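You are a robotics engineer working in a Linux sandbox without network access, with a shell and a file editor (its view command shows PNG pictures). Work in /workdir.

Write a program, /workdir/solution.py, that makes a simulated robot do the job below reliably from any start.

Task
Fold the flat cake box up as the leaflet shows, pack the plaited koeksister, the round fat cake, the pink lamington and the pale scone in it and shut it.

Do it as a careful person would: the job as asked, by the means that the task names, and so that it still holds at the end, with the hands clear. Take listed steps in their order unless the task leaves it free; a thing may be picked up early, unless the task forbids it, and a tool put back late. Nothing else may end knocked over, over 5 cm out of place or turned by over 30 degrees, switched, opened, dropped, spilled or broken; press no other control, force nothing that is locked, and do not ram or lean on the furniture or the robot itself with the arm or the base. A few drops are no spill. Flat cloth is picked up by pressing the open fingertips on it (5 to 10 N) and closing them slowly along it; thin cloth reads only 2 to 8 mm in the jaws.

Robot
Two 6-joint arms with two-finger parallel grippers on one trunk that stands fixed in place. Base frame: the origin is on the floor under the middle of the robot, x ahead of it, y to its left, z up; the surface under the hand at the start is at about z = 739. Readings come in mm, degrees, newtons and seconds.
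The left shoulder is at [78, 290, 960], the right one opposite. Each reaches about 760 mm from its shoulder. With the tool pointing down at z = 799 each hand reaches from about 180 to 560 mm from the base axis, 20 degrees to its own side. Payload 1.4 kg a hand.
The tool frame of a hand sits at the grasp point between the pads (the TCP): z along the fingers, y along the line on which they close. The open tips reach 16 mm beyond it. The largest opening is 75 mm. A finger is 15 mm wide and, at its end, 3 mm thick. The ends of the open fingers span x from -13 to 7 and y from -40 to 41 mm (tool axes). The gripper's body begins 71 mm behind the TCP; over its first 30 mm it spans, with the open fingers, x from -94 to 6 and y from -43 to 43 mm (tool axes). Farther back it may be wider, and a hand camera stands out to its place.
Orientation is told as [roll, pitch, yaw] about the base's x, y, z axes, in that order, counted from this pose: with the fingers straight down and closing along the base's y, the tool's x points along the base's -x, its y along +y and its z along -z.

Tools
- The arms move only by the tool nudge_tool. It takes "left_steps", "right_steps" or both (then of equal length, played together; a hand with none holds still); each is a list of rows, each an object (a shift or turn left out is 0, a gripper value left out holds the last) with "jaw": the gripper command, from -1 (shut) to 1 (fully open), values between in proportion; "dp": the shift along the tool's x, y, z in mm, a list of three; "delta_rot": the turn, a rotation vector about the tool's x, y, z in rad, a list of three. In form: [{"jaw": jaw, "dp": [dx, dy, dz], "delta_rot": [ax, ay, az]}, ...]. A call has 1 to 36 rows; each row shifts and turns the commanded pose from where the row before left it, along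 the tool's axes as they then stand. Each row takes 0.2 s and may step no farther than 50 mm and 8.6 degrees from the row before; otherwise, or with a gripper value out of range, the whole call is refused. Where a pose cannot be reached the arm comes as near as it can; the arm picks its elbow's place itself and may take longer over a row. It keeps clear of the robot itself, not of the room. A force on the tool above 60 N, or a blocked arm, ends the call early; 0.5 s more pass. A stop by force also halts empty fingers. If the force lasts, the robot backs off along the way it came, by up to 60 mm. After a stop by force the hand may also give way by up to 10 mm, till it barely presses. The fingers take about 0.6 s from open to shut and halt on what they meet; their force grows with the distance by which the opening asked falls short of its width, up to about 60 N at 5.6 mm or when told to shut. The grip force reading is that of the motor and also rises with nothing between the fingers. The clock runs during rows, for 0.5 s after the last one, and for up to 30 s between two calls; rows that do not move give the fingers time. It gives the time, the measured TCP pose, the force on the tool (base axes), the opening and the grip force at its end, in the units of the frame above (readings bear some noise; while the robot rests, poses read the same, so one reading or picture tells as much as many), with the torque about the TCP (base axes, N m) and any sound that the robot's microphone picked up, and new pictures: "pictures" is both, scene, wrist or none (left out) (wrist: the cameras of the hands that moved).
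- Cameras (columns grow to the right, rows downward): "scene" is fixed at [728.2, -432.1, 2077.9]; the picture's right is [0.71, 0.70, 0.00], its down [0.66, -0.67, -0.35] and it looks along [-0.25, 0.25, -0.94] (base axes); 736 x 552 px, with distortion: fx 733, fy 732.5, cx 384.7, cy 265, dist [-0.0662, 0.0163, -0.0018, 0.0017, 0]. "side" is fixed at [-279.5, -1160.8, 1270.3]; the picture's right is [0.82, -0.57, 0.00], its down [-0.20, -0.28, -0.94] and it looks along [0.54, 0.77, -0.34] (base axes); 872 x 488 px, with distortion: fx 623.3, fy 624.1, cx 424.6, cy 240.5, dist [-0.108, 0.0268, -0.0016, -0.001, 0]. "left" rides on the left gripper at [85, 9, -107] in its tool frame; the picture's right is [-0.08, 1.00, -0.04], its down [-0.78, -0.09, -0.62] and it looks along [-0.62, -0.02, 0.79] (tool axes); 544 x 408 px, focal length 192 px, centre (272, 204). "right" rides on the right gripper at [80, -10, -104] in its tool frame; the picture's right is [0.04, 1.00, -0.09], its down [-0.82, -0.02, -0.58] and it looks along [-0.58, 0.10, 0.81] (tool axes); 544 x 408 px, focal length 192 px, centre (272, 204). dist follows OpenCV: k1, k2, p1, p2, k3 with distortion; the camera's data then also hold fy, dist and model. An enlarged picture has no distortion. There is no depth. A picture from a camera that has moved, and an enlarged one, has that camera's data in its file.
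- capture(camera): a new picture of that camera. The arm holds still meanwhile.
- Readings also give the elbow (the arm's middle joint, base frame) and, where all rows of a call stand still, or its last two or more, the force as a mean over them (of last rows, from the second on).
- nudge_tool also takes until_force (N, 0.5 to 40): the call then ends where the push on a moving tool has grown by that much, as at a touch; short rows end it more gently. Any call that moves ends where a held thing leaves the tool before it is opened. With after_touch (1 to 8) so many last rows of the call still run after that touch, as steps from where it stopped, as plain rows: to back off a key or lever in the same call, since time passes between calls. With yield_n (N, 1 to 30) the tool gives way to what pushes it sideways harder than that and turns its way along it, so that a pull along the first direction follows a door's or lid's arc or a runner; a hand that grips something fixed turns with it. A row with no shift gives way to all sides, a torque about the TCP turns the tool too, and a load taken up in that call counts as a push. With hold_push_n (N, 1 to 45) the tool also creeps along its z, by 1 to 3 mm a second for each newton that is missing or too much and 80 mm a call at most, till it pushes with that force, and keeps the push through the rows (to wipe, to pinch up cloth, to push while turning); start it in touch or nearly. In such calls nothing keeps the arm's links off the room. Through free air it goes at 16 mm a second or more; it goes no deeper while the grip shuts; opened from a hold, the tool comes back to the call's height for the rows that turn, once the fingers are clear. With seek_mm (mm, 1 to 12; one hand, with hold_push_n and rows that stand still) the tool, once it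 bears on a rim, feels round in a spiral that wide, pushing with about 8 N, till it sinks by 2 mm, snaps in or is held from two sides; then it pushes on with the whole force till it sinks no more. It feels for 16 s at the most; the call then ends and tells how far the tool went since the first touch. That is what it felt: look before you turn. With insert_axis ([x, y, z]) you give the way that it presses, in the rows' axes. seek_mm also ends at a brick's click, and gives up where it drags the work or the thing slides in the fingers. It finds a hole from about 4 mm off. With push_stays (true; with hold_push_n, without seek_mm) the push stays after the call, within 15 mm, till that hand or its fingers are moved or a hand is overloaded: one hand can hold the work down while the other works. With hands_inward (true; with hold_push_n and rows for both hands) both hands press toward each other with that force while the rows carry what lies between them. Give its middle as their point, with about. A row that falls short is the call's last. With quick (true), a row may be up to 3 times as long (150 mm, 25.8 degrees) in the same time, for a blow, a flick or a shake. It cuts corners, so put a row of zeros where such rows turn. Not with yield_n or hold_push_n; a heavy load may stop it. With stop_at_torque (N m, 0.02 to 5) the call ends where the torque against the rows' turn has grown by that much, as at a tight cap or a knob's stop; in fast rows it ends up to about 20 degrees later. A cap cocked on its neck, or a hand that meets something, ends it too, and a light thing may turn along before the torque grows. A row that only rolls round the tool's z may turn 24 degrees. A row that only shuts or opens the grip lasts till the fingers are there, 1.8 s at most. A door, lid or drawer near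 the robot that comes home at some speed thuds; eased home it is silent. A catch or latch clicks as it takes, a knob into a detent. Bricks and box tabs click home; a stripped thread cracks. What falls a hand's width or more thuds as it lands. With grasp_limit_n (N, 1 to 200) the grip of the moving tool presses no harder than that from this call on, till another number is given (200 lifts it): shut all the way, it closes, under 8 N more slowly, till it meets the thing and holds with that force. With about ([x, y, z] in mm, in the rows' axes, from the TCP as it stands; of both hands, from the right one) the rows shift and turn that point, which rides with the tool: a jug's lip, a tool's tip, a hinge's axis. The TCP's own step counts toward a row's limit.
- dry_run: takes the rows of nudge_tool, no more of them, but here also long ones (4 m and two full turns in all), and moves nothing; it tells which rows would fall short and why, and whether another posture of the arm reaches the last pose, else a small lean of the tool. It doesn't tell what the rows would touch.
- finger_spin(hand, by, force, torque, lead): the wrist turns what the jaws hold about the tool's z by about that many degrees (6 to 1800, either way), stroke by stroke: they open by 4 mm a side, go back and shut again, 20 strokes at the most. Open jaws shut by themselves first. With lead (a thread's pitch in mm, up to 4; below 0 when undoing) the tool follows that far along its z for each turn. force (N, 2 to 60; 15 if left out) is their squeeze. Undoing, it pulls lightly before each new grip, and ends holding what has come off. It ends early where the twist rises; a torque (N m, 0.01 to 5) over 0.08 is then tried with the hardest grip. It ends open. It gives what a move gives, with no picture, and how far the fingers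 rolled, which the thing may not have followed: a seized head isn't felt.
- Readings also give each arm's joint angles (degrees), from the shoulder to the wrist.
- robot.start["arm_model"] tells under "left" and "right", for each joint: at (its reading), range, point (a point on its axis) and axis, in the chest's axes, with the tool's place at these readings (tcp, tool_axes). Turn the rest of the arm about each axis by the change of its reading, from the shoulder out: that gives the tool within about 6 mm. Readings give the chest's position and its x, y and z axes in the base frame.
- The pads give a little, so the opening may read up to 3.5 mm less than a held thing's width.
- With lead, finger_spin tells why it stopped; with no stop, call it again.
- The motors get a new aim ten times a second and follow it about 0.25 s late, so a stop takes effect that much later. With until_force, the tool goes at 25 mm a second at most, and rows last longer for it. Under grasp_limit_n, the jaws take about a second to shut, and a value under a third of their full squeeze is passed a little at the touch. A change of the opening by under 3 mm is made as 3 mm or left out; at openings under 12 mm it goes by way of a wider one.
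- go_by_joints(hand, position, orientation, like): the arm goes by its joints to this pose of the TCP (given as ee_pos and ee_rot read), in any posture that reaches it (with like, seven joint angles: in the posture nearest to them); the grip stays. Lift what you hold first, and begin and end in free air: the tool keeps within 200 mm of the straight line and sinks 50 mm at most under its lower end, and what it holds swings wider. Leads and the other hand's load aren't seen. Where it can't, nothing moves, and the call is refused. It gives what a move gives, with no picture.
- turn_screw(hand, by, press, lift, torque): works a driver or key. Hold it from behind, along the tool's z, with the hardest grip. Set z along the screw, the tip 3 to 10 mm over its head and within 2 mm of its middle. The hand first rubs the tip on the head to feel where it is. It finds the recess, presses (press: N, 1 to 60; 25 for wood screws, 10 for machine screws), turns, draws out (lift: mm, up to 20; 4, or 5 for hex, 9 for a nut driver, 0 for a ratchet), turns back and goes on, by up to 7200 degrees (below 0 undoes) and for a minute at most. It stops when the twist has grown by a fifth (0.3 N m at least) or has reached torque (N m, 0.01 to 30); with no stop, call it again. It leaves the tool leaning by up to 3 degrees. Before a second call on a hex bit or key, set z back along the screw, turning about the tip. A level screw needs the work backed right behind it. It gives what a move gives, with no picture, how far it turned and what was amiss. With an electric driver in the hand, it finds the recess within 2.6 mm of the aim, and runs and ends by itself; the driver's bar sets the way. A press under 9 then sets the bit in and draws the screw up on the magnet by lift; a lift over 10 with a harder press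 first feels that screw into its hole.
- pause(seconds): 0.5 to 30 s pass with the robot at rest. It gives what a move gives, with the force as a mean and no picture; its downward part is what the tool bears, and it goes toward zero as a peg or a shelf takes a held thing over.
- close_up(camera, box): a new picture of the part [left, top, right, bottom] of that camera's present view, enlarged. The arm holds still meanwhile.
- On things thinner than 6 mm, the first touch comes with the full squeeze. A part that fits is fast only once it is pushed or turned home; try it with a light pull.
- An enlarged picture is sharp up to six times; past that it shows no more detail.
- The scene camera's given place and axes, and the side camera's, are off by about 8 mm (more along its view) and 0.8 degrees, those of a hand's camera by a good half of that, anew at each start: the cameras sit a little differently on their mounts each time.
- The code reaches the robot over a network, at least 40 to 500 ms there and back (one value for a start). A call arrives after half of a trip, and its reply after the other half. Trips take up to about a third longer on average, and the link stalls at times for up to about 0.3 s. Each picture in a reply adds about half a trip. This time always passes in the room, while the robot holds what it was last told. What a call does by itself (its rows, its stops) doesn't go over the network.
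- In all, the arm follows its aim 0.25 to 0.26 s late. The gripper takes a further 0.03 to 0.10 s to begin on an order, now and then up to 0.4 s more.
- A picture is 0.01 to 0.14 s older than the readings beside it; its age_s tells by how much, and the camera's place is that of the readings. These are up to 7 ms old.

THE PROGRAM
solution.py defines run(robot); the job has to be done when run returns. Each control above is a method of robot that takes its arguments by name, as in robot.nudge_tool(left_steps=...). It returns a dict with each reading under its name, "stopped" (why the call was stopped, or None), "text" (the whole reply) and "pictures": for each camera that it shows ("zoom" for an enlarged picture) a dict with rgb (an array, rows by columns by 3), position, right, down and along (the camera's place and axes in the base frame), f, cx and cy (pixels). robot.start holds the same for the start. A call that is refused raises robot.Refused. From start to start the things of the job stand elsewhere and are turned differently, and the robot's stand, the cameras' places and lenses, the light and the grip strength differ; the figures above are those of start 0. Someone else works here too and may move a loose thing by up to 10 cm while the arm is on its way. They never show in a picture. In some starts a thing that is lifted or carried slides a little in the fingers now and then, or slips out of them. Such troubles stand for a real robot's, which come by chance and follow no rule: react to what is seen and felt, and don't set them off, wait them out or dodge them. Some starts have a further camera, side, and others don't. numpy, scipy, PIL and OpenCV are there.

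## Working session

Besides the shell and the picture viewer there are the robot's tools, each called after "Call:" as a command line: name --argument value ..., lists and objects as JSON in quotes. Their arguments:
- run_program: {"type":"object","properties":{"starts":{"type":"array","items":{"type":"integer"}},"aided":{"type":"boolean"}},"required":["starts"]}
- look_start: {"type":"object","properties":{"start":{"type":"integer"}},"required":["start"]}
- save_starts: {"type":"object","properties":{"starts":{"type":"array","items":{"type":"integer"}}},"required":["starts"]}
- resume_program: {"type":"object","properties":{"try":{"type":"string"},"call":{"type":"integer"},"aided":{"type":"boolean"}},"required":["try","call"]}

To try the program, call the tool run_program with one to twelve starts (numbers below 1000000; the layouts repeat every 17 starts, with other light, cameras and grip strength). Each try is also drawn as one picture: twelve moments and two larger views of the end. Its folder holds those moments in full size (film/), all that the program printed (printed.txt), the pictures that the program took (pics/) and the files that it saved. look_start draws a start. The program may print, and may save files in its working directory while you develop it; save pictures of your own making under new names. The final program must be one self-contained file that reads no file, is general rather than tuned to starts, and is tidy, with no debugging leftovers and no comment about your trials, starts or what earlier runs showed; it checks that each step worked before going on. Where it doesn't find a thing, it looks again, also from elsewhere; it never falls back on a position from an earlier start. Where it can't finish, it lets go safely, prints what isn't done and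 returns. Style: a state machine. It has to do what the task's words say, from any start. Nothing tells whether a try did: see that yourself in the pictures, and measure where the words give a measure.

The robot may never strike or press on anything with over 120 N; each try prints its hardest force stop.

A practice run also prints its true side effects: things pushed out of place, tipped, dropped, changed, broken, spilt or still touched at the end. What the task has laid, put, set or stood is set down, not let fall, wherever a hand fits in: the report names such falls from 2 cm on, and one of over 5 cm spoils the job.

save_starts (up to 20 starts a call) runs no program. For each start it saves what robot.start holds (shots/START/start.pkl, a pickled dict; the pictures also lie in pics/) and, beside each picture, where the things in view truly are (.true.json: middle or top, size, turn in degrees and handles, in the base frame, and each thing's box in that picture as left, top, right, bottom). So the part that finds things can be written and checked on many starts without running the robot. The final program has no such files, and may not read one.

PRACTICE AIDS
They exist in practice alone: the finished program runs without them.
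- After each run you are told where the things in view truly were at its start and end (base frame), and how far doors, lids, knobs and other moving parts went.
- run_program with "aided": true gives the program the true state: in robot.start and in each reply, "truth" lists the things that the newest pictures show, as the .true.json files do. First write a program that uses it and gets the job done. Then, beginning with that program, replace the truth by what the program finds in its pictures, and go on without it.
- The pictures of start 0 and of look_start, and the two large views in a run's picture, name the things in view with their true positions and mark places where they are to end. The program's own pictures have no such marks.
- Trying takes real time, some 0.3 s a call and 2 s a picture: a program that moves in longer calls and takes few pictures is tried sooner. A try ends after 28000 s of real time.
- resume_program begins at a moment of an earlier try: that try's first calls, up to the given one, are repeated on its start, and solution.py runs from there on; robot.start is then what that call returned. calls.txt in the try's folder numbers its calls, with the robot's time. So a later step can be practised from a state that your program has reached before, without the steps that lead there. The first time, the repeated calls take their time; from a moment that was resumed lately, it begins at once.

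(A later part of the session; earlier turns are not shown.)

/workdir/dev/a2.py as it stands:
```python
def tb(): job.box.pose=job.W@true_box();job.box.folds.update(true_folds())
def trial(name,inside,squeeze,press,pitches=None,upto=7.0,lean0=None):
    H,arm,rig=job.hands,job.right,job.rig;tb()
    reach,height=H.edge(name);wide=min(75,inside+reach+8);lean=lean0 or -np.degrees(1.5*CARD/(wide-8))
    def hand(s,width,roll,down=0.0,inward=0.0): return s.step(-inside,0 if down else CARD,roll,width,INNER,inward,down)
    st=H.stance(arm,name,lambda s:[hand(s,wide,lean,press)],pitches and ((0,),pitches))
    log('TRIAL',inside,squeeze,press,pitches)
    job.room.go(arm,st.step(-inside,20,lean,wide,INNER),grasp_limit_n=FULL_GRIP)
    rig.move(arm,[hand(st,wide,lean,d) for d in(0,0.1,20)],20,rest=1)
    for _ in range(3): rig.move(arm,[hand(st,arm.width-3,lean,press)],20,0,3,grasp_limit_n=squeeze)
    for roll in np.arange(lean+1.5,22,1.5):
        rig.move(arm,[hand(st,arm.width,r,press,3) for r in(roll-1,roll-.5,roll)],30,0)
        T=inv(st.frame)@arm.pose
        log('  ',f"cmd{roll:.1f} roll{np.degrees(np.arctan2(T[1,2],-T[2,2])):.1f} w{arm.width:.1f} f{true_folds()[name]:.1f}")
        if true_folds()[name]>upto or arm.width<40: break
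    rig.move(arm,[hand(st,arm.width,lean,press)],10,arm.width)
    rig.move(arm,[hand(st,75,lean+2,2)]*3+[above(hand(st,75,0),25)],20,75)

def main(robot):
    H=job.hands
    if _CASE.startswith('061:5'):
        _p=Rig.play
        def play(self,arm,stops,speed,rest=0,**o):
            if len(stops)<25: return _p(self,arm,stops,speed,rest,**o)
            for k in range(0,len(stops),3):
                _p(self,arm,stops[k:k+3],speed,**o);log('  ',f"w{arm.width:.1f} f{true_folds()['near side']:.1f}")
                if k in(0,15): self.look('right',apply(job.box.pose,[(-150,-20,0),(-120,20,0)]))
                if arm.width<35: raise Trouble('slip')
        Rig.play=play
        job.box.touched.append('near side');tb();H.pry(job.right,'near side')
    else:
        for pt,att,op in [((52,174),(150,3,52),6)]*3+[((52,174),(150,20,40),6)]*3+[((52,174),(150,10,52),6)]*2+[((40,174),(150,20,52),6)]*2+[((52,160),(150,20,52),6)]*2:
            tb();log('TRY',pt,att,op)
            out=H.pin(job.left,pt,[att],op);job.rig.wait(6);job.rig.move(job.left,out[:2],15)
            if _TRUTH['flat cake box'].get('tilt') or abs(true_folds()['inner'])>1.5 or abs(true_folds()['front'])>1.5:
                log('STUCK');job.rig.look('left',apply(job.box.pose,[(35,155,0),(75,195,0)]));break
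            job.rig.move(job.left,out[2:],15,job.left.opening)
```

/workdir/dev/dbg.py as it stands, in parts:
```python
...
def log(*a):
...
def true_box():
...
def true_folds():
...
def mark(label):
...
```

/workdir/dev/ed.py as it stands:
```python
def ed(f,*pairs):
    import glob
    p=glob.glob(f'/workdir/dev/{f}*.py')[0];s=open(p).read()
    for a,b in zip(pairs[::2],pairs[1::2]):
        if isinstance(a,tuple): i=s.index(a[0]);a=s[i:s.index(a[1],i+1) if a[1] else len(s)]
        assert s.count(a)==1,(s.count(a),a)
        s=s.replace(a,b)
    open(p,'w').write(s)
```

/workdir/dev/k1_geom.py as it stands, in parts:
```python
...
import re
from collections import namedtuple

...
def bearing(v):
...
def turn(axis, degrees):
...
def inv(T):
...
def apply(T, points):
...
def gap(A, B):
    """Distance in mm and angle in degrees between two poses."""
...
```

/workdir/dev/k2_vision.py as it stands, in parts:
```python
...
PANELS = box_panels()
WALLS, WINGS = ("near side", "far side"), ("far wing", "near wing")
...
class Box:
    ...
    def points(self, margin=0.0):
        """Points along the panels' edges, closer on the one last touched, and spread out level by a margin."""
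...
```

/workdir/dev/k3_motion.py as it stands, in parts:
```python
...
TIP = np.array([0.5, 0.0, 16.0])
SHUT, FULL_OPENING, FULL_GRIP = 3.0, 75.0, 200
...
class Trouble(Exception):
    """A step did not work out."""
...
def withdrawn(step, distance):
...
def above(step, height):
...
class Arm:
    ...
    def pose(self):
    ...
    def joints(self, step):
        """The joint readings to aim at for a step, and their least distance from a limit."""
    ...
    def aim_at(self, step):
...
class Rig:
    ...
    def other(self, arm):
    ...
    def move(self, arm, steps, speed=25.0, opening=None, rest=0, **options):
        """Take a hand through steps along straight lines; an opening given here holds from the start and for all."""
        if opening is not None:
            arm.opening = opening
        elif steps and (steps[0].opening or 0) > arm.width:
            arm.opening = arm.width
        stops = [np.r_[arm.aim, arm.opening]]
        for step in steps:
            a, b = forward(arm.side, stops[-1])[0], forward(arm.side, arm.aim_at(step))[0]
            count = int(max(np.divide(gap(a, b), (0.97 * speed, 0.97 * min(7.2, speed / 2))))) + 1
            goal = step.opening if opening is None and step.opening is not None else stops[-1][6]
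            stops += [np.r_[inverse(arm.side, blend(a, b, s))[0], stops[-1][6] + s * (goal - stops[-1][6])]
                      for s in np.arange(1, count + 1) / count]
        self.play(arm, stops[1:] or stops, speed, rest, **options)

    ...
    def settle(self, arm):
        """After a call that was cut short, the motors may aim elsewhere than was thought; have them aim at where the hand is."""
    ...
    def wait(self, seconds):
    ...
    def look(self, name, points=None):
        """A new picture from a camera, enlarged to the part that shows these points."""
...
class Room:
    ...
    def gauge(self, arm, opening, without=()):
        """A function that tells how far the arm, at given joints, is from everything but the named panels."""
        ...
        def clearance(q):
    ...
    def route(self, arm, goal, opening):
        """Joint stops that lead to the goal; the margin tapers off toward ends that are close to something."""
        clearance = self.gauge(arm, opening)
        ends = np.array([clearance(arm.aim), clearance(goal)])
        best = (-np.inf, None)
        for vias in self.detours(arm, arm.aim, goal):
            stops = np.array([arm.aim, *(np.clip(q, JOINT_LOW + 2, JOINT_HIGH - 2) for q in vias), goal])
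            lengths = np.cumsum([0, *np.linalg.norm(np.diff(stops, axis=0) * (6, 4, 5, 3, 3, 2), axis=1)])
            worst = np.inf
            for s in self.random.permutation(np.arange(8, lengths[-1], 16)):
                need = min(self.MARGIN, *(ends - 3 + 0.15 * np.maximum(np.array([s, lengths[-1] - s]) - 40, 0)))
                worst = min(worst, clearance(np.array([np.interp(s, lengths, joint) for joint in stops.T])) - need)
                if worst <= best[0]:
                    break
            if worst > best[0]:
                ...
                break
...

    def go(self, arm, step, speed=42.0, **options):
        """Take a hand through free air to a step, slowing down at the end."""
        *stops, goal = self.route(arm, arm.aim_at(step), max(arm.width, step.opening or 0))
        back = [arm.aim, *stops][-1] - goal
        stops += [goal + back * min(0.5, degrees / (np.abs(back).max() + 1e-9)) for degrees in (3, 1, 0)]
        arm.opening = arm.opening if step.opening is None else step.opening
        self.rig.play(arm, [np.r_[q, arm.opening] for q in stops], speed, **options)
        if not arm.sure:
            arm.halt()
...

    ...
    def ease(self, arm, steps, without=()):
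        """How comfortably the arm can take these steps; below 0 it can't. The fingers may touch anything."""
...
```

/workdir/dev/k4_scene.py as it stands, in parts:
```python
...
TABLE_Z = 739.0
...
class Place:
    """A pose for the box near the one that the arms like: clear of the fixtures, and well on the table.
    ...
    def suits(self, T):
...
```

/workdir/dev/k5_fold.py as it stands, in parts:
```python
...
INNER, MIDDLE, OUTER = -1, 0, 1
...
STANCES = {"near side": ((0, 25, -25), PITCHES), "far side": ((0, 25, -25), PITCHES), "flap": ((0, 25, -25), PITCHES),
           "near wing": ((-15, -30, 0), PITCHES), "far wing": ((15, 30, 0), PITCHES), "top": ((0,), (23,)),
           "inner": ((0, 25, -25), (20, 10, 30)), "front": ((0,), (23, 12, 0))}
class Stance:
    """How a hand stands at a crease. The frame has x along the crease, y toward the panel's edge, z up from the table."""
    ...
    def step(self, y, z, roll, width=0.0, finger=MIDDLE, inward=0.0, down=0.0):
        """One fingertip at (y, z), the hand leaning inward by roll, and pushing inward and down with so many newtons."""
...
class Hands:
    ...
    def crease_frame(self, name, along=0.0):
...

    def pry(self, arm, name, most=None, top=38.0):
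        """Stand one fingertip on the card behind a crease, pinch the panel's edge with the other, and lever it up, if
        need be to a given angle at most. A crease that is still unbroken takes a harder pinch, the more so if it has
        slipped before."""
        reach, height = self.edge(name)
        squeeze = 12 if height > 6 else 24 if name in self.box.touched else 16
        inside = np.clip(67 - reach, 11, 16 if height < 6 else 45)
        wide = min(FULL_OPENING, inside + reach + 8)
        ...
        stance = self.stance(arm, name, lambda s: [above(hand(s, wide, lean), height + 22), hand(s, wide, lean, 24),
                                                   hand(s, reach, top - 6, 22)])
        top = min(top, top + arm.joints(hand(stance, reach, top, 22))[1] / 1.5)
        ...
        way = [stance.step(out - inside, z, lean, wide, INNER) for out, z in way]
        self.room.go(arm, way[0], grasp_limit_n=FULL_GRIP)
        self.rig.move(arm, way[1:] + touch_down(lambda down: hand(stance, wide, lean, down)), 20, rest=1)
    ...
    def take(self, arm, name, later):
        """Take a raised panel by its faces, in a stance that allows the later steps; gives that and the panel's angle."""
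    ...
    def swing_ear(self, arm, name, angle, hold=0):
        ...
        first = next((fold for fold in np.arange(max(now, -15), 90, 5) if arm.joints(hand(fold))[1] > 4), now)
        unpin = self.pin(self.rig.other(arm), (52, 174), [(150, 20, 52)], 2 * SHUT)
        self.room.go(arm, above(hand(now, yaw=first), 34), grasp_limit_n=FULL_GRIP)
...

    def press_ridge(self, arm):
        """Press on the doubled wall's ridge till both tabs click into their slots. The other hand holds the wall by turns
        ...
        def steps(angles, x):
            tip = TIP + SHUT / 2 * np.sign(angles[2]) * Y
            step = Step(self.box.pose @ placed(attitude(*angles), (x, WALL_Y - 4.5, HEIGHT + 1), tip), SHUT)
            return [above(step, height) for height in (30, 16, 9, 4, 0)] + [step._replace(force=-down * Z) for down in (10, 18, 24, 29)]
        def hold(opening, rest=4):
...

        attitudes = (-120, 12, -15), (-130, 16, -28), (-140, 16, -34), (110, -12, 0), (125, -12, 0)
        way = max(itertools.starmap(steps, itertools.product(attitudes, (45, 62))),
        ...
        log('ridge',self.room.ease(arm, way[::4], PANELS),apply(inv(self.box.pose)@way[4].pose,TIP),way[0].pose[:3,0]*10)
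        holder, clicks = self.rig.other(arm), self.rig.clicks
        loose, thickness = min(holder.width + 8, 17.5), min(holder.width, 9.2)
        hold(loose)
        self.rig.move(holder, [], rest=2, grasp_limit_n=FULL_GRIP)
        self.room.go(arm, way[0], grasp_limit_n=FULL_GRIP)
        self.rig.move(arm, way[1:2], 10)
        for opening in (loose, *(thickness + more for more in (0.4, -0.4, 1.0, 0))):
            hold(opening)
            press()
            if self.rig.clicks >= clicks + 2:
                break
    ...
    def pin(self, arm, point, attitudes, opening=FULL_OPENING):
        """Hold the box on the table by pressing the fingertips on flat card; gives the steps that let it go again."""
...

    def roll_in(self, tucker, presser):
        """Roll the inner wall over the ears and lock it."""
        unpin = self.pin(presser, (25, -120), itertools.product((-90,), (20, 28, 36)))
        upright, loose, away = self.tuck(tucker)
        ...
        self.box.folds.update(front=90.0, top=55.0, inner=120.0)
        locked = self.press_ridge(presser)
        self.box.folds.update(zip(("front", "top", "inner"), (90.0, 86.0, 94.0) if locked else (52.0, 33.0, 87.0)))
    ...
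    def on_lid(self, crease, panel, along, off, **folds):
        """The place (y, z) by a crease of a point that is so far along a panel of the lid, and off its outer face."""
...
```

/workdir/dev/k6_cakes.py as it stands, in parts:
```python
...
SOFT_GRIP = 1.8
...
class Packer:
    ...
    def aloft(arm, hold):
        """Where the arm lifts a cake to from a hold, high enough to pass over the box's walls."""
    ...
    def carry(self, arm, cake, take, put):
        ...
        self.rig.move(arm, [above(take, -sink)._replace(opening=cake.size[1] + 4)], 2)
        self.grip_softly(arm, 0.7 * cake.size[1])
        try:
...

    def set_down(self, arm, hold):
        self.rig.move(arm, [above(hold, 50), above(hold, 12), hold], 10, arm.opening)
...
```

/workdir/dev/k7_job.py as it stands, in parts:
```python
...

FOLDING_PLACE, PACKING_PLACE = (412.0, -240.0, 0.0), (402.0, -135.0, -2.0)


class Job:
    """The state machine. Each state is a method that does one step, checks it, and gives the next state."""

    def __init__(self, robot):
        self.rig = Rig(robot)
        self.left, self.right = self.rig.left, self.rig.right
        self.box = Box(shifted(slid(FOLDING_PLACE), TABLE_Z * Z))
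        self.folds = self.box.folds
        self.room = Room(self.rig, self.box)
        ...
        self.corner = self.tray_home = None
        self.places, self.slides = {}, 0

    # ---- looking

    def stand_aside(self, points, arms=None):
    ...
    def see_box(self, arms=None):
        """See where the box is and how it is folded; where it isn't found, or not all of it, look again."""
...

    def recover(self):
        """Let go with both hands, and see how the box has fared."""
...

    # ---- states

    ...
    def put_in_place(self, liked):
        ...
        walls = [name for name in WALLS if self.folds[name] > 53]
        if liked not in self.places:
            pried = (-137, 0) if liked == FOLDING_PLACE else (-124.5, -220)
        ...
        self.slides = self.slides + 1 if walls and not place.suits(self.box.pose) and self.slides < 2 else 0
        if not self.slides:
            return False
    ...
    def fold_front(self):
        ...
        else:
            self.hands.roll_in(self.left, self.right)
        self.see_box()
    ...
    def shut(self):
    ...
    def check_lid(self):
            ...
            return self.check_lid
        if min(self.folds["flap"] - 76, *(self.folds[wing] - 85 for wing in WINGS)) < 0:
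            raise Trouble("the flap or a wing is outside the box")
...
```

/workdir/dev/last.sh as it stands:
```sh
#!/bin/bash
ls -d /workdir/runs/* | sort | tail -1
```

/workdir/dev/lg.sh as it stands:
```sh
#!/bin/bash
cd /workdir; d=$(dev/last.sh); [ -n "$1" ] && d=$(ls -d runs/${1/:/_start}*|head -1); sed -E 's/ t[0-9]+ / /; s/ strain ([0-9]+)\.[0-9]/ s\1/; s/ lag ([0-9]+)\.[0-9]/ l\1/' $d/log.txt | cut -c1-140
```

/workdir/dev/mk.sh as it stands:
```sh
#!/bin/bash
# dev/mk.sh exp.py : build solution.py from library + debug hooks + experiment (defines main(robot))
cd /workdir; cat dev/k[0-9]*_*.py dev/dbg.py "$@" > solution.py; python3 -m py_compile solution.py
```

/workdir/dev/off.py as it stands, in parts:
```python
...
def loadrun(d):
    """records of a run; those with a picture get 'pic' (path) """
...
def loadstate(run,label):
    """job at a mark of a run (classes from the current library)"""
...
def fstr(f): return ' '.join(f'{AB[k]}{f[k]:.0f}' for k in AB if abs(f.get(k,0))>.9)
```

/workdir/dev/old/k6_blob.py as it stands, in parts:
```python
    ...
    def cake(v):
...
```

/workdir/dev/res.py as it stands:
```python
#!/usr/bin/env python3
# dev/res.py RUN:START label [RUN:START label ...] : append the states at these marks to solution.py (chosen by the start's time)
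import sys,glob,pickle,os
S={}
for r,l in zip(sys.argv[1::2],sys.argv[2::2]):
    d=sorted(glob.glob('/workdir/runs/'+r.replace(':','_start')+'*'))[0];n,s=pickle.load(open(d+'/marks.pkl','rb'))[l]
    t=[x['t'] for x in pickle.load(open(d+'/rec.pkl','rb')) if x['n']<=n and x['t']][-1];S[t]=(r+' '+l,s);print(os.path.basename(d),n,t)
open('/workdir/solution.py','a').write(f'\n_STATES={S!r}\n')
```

```bash
cd /workdir && cat > /tmp/rt.py <<'E'
exec(open('/workdir/dev/off.py').read())
for run,n in(('061:3',751),('061:12',631)):
    job=loadstate(run,'put_tray_back');box,L,Rr,room,H=job.box,job.left,job.right,job.room,job.hands
    r=[x for x in loadrun(run) if x['n']==n][0]
    for s,a in job.rig.arms.items(): a.q,a.aim,a.width=[r['arms'][s][k] for k in('q','aim','width')]
    print(fstr(box.folds),Rr.aim)
    s=Stance(H.crease_frame('back'),0,30);now=box.folds['back'],box.folds['lid']
    p=s.step(*H.on_lid('back','lid',105,22,back=now[0],lid=now[1]),-66,3,INNER)
    if p.pose[:3,0]@box.pose[:3,0]>0: print('other back')
    cl=room.gauge(Rr,75);cl3=room.gauge(Rr,3)
    for d in(45,70,90): q,m=Rr.joints(withdrawn(p,d));print(d,q,round(m),round(cl(q)),round(cl3(q)))
    for d in(45,80):
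      goal=Rr.aim_at(withdrawn(p,d));st=[Rr.aim,*room.route(Rr,goal,75)]
      for a,b in zip(st,st[1:]): print([(round(cl(q)),round(cl3(q))) for q in np.linspace(a,b,9)])
E
python3 /tmp/rt.py
```

```text
nS89 fS89 nFE84 fFE82 nBE92 fBE90 F90 T87 I100 B28 L-1 nW97 fW100 Fl56 [ 24.97 -25.4  116.18  55.03  -1.32   2.5 ]
45 [-48.88  46.72 106.52  50.44 -67.94 -39.04] 20 -4 12
70 [-52.67  47.92 102.44  60.4  -65.94 -46.78] 22 -2 -2
90 [-55.6   48.9   99.17  67.4  -64.14 -52.01] 21 -14 -14
[(116, 116), (121, 121), (128, 129), (106, 130), (85, 113), (68, 98), (51, 84), (28, 63), (21, 47)]
[(21, 47), (16, 33), (19, 18), (21, 4), (19, 2), (13, 3), (-1, 4), (-4, 9), (-4, 12)]
[(116, 116), (123, 123), (132, 132), (137, 137), (141, 141), (145, 145), (149, 149), (151, 151), (151, 151)]
[(151, 151), (151, 151), (156, 156), (129, 152), (95, 120), (62, 91), (25, 60), (9, 29), (22, 22)]
[(22, 22), (14, 14), (6, 6), (-1, -1), (-6, -6), (-7, -7), (-7, -7), (-8, -8), (-8, -8)]
nS91 fS91 nFE87 fFE86 nBE92 fBE90 F89 T89 I99 B29 nW99 fW100 Fl55 [ 12.46 -10.83 120.37  63.01 -30.37 -80.41]
45 [-44.27  55.15  88.44  62.06 -66.09 -41.56] 22 -3 22
70 [-47.55  56.5   84.01  71.04 -64.35 -48.02] 17 7 29
90 [-50.09  57.67  80.31  77.6  -62.81 -52.51] 10 22 35
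[(87, 117), (103, 116), (104, 104), (96, 96), (87, 92), (66, 88), (43, 75), (24, 58), (23, 46)]
[(23, 46), (20, 32), (22, 17), (24, 6), (24, 5), (11, 6), (-2, 6), (-3, 11), (-3, 22)]
[(87, 117), (107, 117), (105, 105), (97, 97), (88, 93), (60, 88), (34, 66), (30, 49), (65, 63)]
[(65, 63), (63, 54), (58, 47), (47, 41), (35, 39), (25, 38), (18, 36), (17, 35), (15, 34)]
```

```bash
cd /workdir && python3 - <<'E'
exec(open('dev/ed.py').read())
ed('k3','''        clearance = self.gauge(arm, opening)
        ends = np.array([clearance(arm.aim), clearance(goal)])
''','''        def clearance(q, early):
            return min(gauge(q) for gauge in gauges[:1 + early])

        gauges = [self.gauge(arm, opening)] + [self.gauge(arm, arm.width)] * bool(abs(arm.width - opening) > 8)
        ends = np.array([clearance(arm.aim, True), clearance(goal, False)])
''','''clearance(np.array([np.interp(s, lengths, joint) for joint in stops.T])) - need)''','''clearance(np.array([np.interp(s, lengths, joint) for joint in stops.T]), s < 180) - need)''',
'''the margin tapers off toward ends that are close to something."""''','''the margin tapers off toward ends that are close to something.

        Early on the way, the jaws may still be as they are now."""''',
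'''        *stops, goal = self.route(arm, arm.aim_at(step), max(arm.width, step.opening or 0))
''','''        opening = arm.opening if step.opening is None else step.opening
        *stops, goal = self.route(arm, arm.aim_at(step), opening)
''','''        arm.opening = arm.opening if step.opening is None else step.opening
        self.rig.play(arm, [np.r_[q, arm.opening] for q in stops], speed, **options)
''','''        arm.opening = opening
        self.rig.play(arm, [np.r_[q, opening] for q in stops], speed, **options)
''')
ed('k5','''A crease that is still unbroken takes a harder pinch, the more so if it has
        slipped before."""''','''An unbroken crease takes a harder pinch; an edge that has slipped before is
        taken with the fingertip's whole width."""''',
'''        squeeze = 12 if height > 6 else 24 if name in self.box.touched else 16
''','''        slipped = height < 6 and name in self.box.touched
        squeeze, top = 22 if slipped else 16 if height < 6 else 12, 27.0 if slipped and name == "top" else 38.0
''','most=None, top=38.0):','most=None):',
'''                                                   hand(s, reach, top - 6, 22)])''','''                                                   hand(s, reach, top - 6, 22)], slipped and (STANCES[name][0], (0,)))''',
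'[(150, 20, 52)], 2 * SHUT)','[(188, 0, 50)], 2 * SHUT)',
'self.pin(presser, (25, -120), itertools.product((-90,), (20, 28, 36)))','self.pin(presser, (30, -36), itertools.product((-90,), (28, 22, 32)), 40)',
'def roll_in(self, tucker, presser):','def roll_in(self, tucker, presser, look):',
'"""Roll the inner wall over the ears and lock it."""','"""Roll the inner wall over the ears and lock it; look() sees where that has shifted the box to."""',
'self.press_ridge(presser)','self.press_ridge(presser, look)','def press_ridge(self, arm):','def press_ridge(self, arm, look):',
'WALL_Y - 4.5','WALL_Y - 3.5',
('        attitudes = (-120, 12, -15)','        self.room.go(arm, way[0]'),'''        holder, clicks = self.rig.other(arm), self.rig.clicks
        loose, thickness = min(holder.width + 8, 17.5), min(holder.width, 9.2)
        hold(loose)
        self.rig.move(holder, [], rest=2, grasp_limit_n=FULL_GRIP)
        look()
        attitudes = (-120, 12, -15), (-130, 16, -28), (-140, 16, -34), (110, -12, 0), (125, -12, 0)
        way = max(itertools.starmap(steps, itertools.product(attitudes, (45, 62))),
                  key=lambda way: min(10, self.room.ease(arm, way[::4], PANELS)))
        log('ridge',self.room.ease(arm, way[::4], PANELS),apply(inv(self.box.pose)@way[4].pose,TIP),way[0].pose[:3,0]*10)
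''')
ed('k6',('        self.grip_softly(arm, 0.7','    def set_down'),'''        self.grip_softly(arm, cake)
        try:
            for steps, speed in (([above(take, 5)], 3), ([above(take, 18)], 6), ([above(take, 50), self.aloft(arm, take)], 15)):
                self.rig.move(arm, steps, speed, arm.opening)
                self.keep_hold(arm, cake)
            self.room.go(arm, self.aloft(arm, put), 24)
        except Trouble:
            if arm.grip > SOFT_GRIP / 3 and gap(arm.pose, take.pose)[0] < 85:
                self.set_down(arm, take)
            raise
        self.keep_hold(arm, cake)
        self.set_down(arm, put)

    def keep_hold(self, arm, cake):
        """Close the jaws step by step till they feel the cake."""
        while arm.grip < SOFT_GRIP / 2.5:
            if arm.opening < 0.65 * cake.size[1]:
                raise Trouble("the %s isn't in the fingers" % cake.kind)
            self.rig.move(arm, [], opening=arm.opening - 3.1, rest=2)

    def grip_softly(self, arm, cake):
        """Close the jaws till they hold; small steps, which they can't take, go by way of a wider opening."""
        self.keep_hold(arm, cake)
        while arm.grip < SOFT_GRIP and arm.opening > 0.65 * cake.size[1]:
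            for change in (3.1, -4.4):
                self.rig.move(arm, [], opening=arm.opening + change, rest=2)

''')
ed('k7','''(402.0, -135.0, -2.0)
''','''(402.0, -135.0, -2.0)
# Where a hand can't get at a crease, the box is slid to these changes of its place in turn.
PLACE_CHANGES = ((0, 0, 0), (12, 0, 3), (-14, 0, 0), (25, -35, 0), (-10, 35, -3))
# For each state: how many turns it may take, and what isn't done if the job ends there.
STATES = {"look_over": (4, "finding the box, the tray and the leaflet"), "learn_right": (5, "sighting the right arm"),
          "learn_left": (5, "sighting the left arm"), "fold_sides": (32, "standing the sides up"),
          "fold_ears": (18, "turning the ears in"), "fold_front": (32, "locking the front wall"),
          "fold_wings": (26, "folding the lid's wings"), "raise_back": (14, "folding the flap and raising the back wall"),
          "pack": (20, "packing the cakes"), "put_tray_back": (6, "putting the tray back"), "shut": (7, "shutting the lid"),
          "check_lid": (10, "seating the lid")}
''','self.places, self.slides = {}, 0','self.places, self.slides, self.misses = {}, 0, 0',
'''    # ---- looking
''','''    def work(self):
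        """Go through the states; after trouble, let go, look again and take the same state anew."""
        state, turns, troubles = self.look_over, Counter(), 0
        while state and turns[state] < STATES[state.__name__][0] and troubles < 5:
            turns[state] += 1
            state, troubles = self.take_turn(state, troubles)
        with contextlib.suppress(Trouble):
            self.let_go()
            self.stand_aside(self.box.points())
        if state:
            undone = list(STATES.values())[list(STATES).index(state.__name__):]
            print("Not done:", "; ".join(what for _, what in undone))
        else:
            print("The box is folded, packed and shut.")

    def take_turn(self, state, troubles):
        """Gives the next state, and how many turns in a row have ended in trouble."""
        try:
            if troubles:
                self.let_go()
                if self.left.sightings:
                    self.see_box()
            following = state()
        except Trouble as trouble:
            print("Trouble in %s: %s" % (STATES[state.__name__][1], trouble))
            log('TROUBLE',trouble)
            self.misses += isinstance(trouble, OutOfReach)
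            return state, troubles + 1
        if following != state:
            self.misses = 0
        return following, 0

    def let_go(self):
        for arm in (self.left, self.right):
            self.room.let_go(arm)
            self.rig.settle(arm)

    # ---- looking
''',('    def recover(self):','    # ---- states'),'',
('        if liked not in self.places:','        if not self.slides:'),'''        wanted = tuple(np.add(liked, PLACE_CHANGES[self.misses % len(PLACE_CHANGES)]))
        cramped = self.misses and wanted not in self.places
        if wanted not in self.places:
            pried = (-137, 0) if liked == FOLDING_PLACE else (-124.5, -220)
            self.places = {wanted: Place(self.box, self.room.fixtures, self.corner,
                                         np.r_[apply(self.right.foot, (*wanted[:2], TABLE_Z))[:2], wanted[2]], pried)}
        place = self.places[wanted]
        self.slides = self.slides + 1 if walls and (cramped or not place.suits(self.box.pose)) and self.slides < 2 else 0
''','self.hands.roll_in(self.left, self.right)','self.hands.roll_in(self.left, self.right, lambda: self.see_box([self.right]))',
'''min(self.folds["flap"] - 76, *(self.folds[wing] - 85 for wing in WINGS)) < 0''','''min(self.folds[name] for name in ("flap", *WINGS)) < 50''')
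ed('x5',('def main(robot):',None),'''_turn0=Job.take_turn
def _turn(self,state,troubles):
    n=state.__name__;job.count[n]=job.count.get(n,0)+1
    s,t=_turn0(self,state,troubles);job.next=s and s.__name__
    if n=='look_over' and _TRUTH: job.W=job.box.pose@inv(true_box());log('W',apply(job.W,true_box()[:3,3])-true_box()[:3,3],bearing(job.W[:,0]))
    mark(n if job.next!=n else f'{n}{job.count[n]}')
    if n==STOP and job.next!=n: raise SystemError('stop')
    return s,t
Job.take_turn=_turn
def main(robot):
    global job
    if _STATE: job.look_over=getattr(job,job.next);job.__dict__.setdefault('misses',0)
    else: job=Job(robot)
    job.count={};job.work()
STOP=None
''')
s=open('dev/a1.py').read();s=s[:s.index('def trial')]
s+='''
def main(robot):
    H=job.hands
    if _CASE.startswith('061:5'): job.box.touched.append('near side');tb();H.pry(job.right,'near side')
    elif _CASE.startswith('061:2'): tb();H.pry(job.right,'near side');tb();job.box.touched.append('top');H.pry(job.right,'top',88)
    else:
        for pt,att,op in [((52,174),(188,0,50),6)]*5+[((52,174),(188,4,52),6)]*2+[((10,174),(150,20,52),6)]*2+[((52,160),(150,20,52),6)]*2+[((52,174),(150,20,52),6)]:
            tb();log('TRY',pt,att,op)
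            out=H.pin(job.left,pt,[att],op);job.rig.wait(6);job.rig.move(job.left,out[:2],15)
            if _TRUTH['flat cake box'].get('tilt') or abs(true_folds()['inner'])>1.5 or abs(true_folds()['front'])>1.5:
                log('STUCK');break
            job.rig.move(job.left,out[2:],15,job.left.opening)
'''
open('dev/a2.py','w').write(s)
E
head -14 dev/k1_geom.py; sed -i 's/^from collections import namedtuple/from collections import Counter, namedtuple/' dev/k1_geom.py
dev/mk.sh dev/a2.py && python3 dev/res.py 061:5 fold_sides5 061:1 fold_sides 061:2 learn_left
```

```text
import contextlib
import functools
import itertools
import re
from collections import namedtuple

import cv2
import numpy as np
from scipy import ndimage
from scipy.optimize import least_squares
from scipy.spatial.distance import cdist
from scipy.spatial.transform import Rotation

# ---------------------------------------------------------------- geometry
061_start5 108 247.8
061_start1 170 384.9
061_start2 55 88.8
```

Call:
resume_program --try "061_start5" --call 108 --aided true

```text
start 5: the program ran to its end; ended at 275 s after 7 calls; force stops 0; side effects: none; picture: runs/068_start5/film.png
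truly, at the start (base frame, mm): flat cake box middle [360.0, -262.0, 742.0], turned 174.0 degrees; plaited koeksister middle [382.0, 193.0, 755.0], turned -163.0 degrees; flat cake box inside top [360.0, -264.0, 744.0], turned 174.0 degrees; round fat cake middle [399.0, 135.0, 759.0], turned 60.0 degrees; pink lamington middle [387.0, 46.0, 758.0], turned 20.0 degrees; pale scone middle [406.0, -16.0, 758.0], turned 128.0 degrees; flat cake box front wall middle [372.0, -155.0, 742.0], turned to -0.0 degrees (shut 90.0, open 0.0); flat cake box wall top middle [376.0, -127.0, 742.0], turned to -0.0 degrees (shut 90.0, open 0.0); flat cake box right front ear middle [261.0, -142.0, 742.0], turned to -0.0 degrees (shut 90.0, open 0.0); flat cake box right side middle [249.0, -249.0, 742.0], turned to 0.0 degrees (shut 90.0, open 0.0); flat cake box inner wall middle [379.0, -98.0, 742.0], turned to -0.0 degrees (shut 90.0, open 0.0); flat cake box left front ear middle [484.0, -168.0, 742.0], turned to -0.0 degrees (shut 90.0, open 0.0); flat cake box left side middle [472.0, -274.0, 742.0], turned to 0.0 degrees (shut 90.0, open 0.0); flat cake box back wall middle [348.0, -368.0, 742.0], turned to -0.0 degrees (shut 90.0, open 0.0); flat cake box right back ear middle [237.0, -355.0, 742.0], turned to 0.0 degrees (shut 90.0, open 0.0); flat cake box left back ear middle [460.0, -380.0, 742.0], turned to 0.0 degrees (shut 90.0, open 0.0)
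truly, at the end (base frame, mm): flat cake box middle [396.0, -296.0, 743.0], turned -178.0 degrees; plaited koeksister middle [382.0, 193.0, 755.0], turned -163.0 degrees; flat cake box inside top [397.0, -297.0, 744.0], turned -178.0 degrees; round fat cake middle [399.0, 135.0, 759.0], turned 60.0 degrees; pink lamington middle [387.0, 46.0, 758.0], turned 20.0 degrees; pale scone middle [406.0, -16.0, 758.0], turned 128.0 degrees; flat cake box right side middle [286.0, -300.0, 750.0], turned to 17.3 degrees (shut 90.0, open 0.0); flat cake box right back ear middle [290.0, -406.0, 750.0], turned to 0.1 degrees (shut 90.0, open 0.0); flat cake box right front ear middle [282.0, -192.0, 750.0], turned to 0.1 degrees (shut 90.0, open 0.0); flat cake box back wall middle [400.0, -403.0, 743.0], turned to 0.0 degrees (shut 90.0, open 0.0); flat cake box front wall middle [393.0, -188.0, 743.0], turned to 0.1 degrees (shut 90.0, open 0.0); flat cake box wall top middle [391.0, -160.0, 743.0], turned to -0.0 degrees (shut 90.0, open 0.0); flat cake box left side middle [482.0, -293.0, 768.0], turned to 92.7 degrees (shut 90.0, open 0.0); flat cake box inner wall middle [390.0, -131.0, 743.0], turned to -0.0 degrees (shut 90.0, open 0.0); flat cake box right lid wing middle [303.0, -512.0, 743.0], turned to 0.1 degrees (shut 90.0, open 0.0); flat cake box lid middle [404.0, -505.0, 743.0], turned to -0.0 degrees (shut 90.0, open 0.0)
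truly, parts that move: flat cake box front wall turns from 90 (shut) to 0 (open) degrees: -0 at the start, -0 to 0.1 on the way, 0.1 at the end; flat cake box wall top turns from 90 (shut) to 0 (open) degrees: -0 at the start, -0 to -0 on the way, -0 at the end; flat cake box right front ear turns from 90 (shut) to 0 (open) degrees: -0 at the start, -0 to 0.1 on the way, 0.1 at the end; flat cake box right side turns from 90 (shut) to 0 (open) degrees: 0 at the start, 0 to 43.8 on the way, 17.3 at the end; flat cake box inner wall turns from 90 (shut) to 0 (open) degrees: -0 at the start, -0 to -0 on the way, -0 at the end; flat cake box left front ear turns from 90 (shut) to 0 (open) degrees: -0 at the start, -38.6 to -0 on the way, -38.6 at the end; flat cake box left side turns from 90 (shut) to 0 (open) degrees: 0 at the start, 0 to 93.2 on the way, 92.7 at the end; flat cake box back wall turns from 90 (shut) to 0 (open) degrees: -0 at the start, -0 to -0 on the way, 0 at the end
```

Call:
resume_program --try "061_start1" --call 170 --aided true

```text
start 1: the program ran to its end; ended at 506 s after 40 calls; force stops 0; side effects: cake box inner is still touched; picture: runs/069_start1/film.png
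truly, at the start (base frame, mm): flat cake box middle [426.0, -342.0, 749.0], turned -172.0 degrees; plaited koeksister middle [651.0, 99.0, 761.0], turned -180.0 degrees; flat cake box inside top [427.0, -344.0, 751.0], turned -172.0 degrees; round fat cake middle [747.0, -108.0, 766.0], turned -147.0 degrees; pink lamington middle [719.0, -52.0, 766.0], turned -142.0 degrees; pale scone middle [674.0, 20.0, 766.0], turned 75.0 degrees; flat cake box right front ear middle [301.0, -251.0, 749.0], turned to -0.0 degrees (shut 90.0, open 0.0); flat cake box front wall middle [412.0, -236.0, 749.0], turned to -0.0 degrees (shut 90.0, open 0.0); flat cake box wall top middle [408.0, -207.0, 749.0], turned to -0.0 degrees (shut 90.0, open 0.0); flat cake box inner wall middle [404.0, -179.0, 749.0], turned to -0.0 degrees (shut 90.0, open 0.0); flat cake box right side middle [315.0, -358.0, 749.0], turned to 0.0 degrees (shut 90.0, open 0.0); flat cake box left front ear middle [523.0, -220.0, 749.0], turned to -0.0 degrees (shut 90.0, open 0.0); flat cake box right back ear middle [330.0, -463.0, 749.0], turned to 0.0 degrees (shut 90.0, open 0.0); flat cake box left side middle [538.0, -327.0, 749.0], turned to 0.0 degrees (shut 90.0, open 0.0); flat cake box back wall middle [441.0, -448.0, 749.0], turned to -0.0 degrees (shut 90.0, open 0.0); flat cake box left back ear middle [552.0, -433.0, 749.0], turned to 0.0 degrees (shut 90.0, open 0.0)
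truly, at the end (base frame, mm): flat cake box middle [398.0, -239.0, 756.0], turned 180.0 degrees; plaited koeksister middle [651.0, 99.0, 761.0], turned -180.0 degrees; flat cake box inside top [398.0, -240.0, 758.0], turned 180.0 degrees; round fat cake middle [747.0, -108.0, 766.0], turned -147.0 degrees; pink lamington middle [719.0, -52.0, 766.0], turned -142.0 degrees; pale scone middle [674.0, 20.0, 766.0], turned 75.0 degrees; flat cake box inner wall middle [399.0, -74.0, 757.0], turned to -1.2 degrees (shut 90.0, open 0.0); flat cake box wall top middle [399.0, -102.0, 758.0], turned to -1.0 degrees (shut 90.0, open 0.0); flat cake box front wall middle [399.0, -131.0, 757.0], turned to -0.0 degrees (shut 90.0, open 0.0); flat cake box left front ear middle [499.0, -135.0, 779.0], turned to -26.9 degrees (shut 90.0, open 0.0); flat cake box right front ear middle [293.0, -139.0, 787.0], turned to -43.1 degrees (shut 90.0, open 0.0); flat cake box right back ear middle [293.0, -337.0, 785.0], turned to -43.2 degrees (shut 90.0, open 0.0); flat cake box left side middle [485.0, -239.0, 779.0], turned to 90.7 degrees (shut 90.0, open 0.0); flat cake box right lid wing middle [295.0, -450.0, 758.0], turned to 0.1 degrees (shut 90.0, open 0.0); flat cake box right side middle [313.0, -238.0, 785.0], turned to 90.9 degrees (shut 90.0, open 0.0); flat cake box lid middle [396.0, -448.0, 754.0], turned to 0.0 degrees (shut 90.0, open 0.0)
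truly, parts that move: flat cake box right front ear turns from 90 (shut) to 0 (open) degrees: -0 at the start, -43.1 to -0 on the way, -43.1 at the end; flat cake box front wall turns from 90 (shut) to 0 (open) degrees: -0 at the start, -0 to -0 on the way, -0 at the end; flat cake box wall top turns from 90 (shut) to 0 (open) degrees: -0 at the start, -1 to -0 on the way, -1 at the end; flat cake box inner wall turns from 90 (shut) to 0 (open) degrees: -0 at the start, -1.2 to -0 on the way, -1.2 at the end; flat cake box right side turns from 90 (shut) to 0 (open) degrees: 0 at the start, 0 to 90.9 on the way, 90.9 at the end; flat cake box left front ear turns from 90 (shut) to 0 (open) degrees: -0 at the start, -26.9 to -0 on the way, -26.9 at the end; flat cake box right back ear turns from 90 (shut) to 0 (open) degrees: 0 at the start, -43.2 to 0 on the way, -43.2 at the end; flat cake box left side turns from 90 (shut) to 0 (open) degrees: 0 at the start, 0 to 90.7 on the way, 90.7 at the end
```

```bash
cd /workdir && dev/lg.sh 068:5 | head -8; dev/lg.sh 069:1 | grep -E 'TRY|STUCK|F\[\S+ \S+ 1[0-9]|TILT' | cut -c1-50 | paste - -
```

```text
CASE 061:5 fold_sides5
stance near side 1.9 [-86.5   0.    0. ] [10. -0.  0.]
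#110 r[-109 0 20] F[0 1 1] w75 |394,-295 y2 fS93 fFE-39 fBE-39
#111 r[-114 4 0] F[4 1 25] w74
#112 r[-109 4 0] F[-2 -3 24] w61 g16 |392,-295 y2
#113 r[-110 2 24] F[4 -1 18] w46 g18 |397,-296 y2 nS44
#114 (r w46 g18)
#115 r[-128 -1 38] F[4 0 -2] w75 |396,-296 y2 nS17
TRY (52, 174) (188, 0, 50) 6	#173 l[59 177 8] F[-6 3 19] w5
TRY (52, 174) (188, 0, 50) 6	#178 l[59 176 8] F[-6 3 18] w5
TRY (52, 174) (188, 0, 50) 6	#183 l[60 176 8] F[-2 1 17] w5
TRY (52, 174) (188, 0, 50) 6	#188 l[60 175 8] F[-6 3 17] w5
TRY (52, 174) (188, 0, 50) 6	#193 l[61 176 8] F[0 0 15] w5
TRY (52, 174) (188, 4, 52) 6	#198 l[60 177 8] F[-2 2 18] w5
TRY (52, 174) (188, 4, 52) 6	#203 l[60 178 9] F[0 2 17] w5 |399,-238 y0
TRY (10, 174) (150, 20, 52) 6	#208 l[19 175 8] F[-6 3 18] w5
#210 l[15 175 7] F[4 -1 -3] w6 |398,-239 y0 TILT2 	STUCK
```

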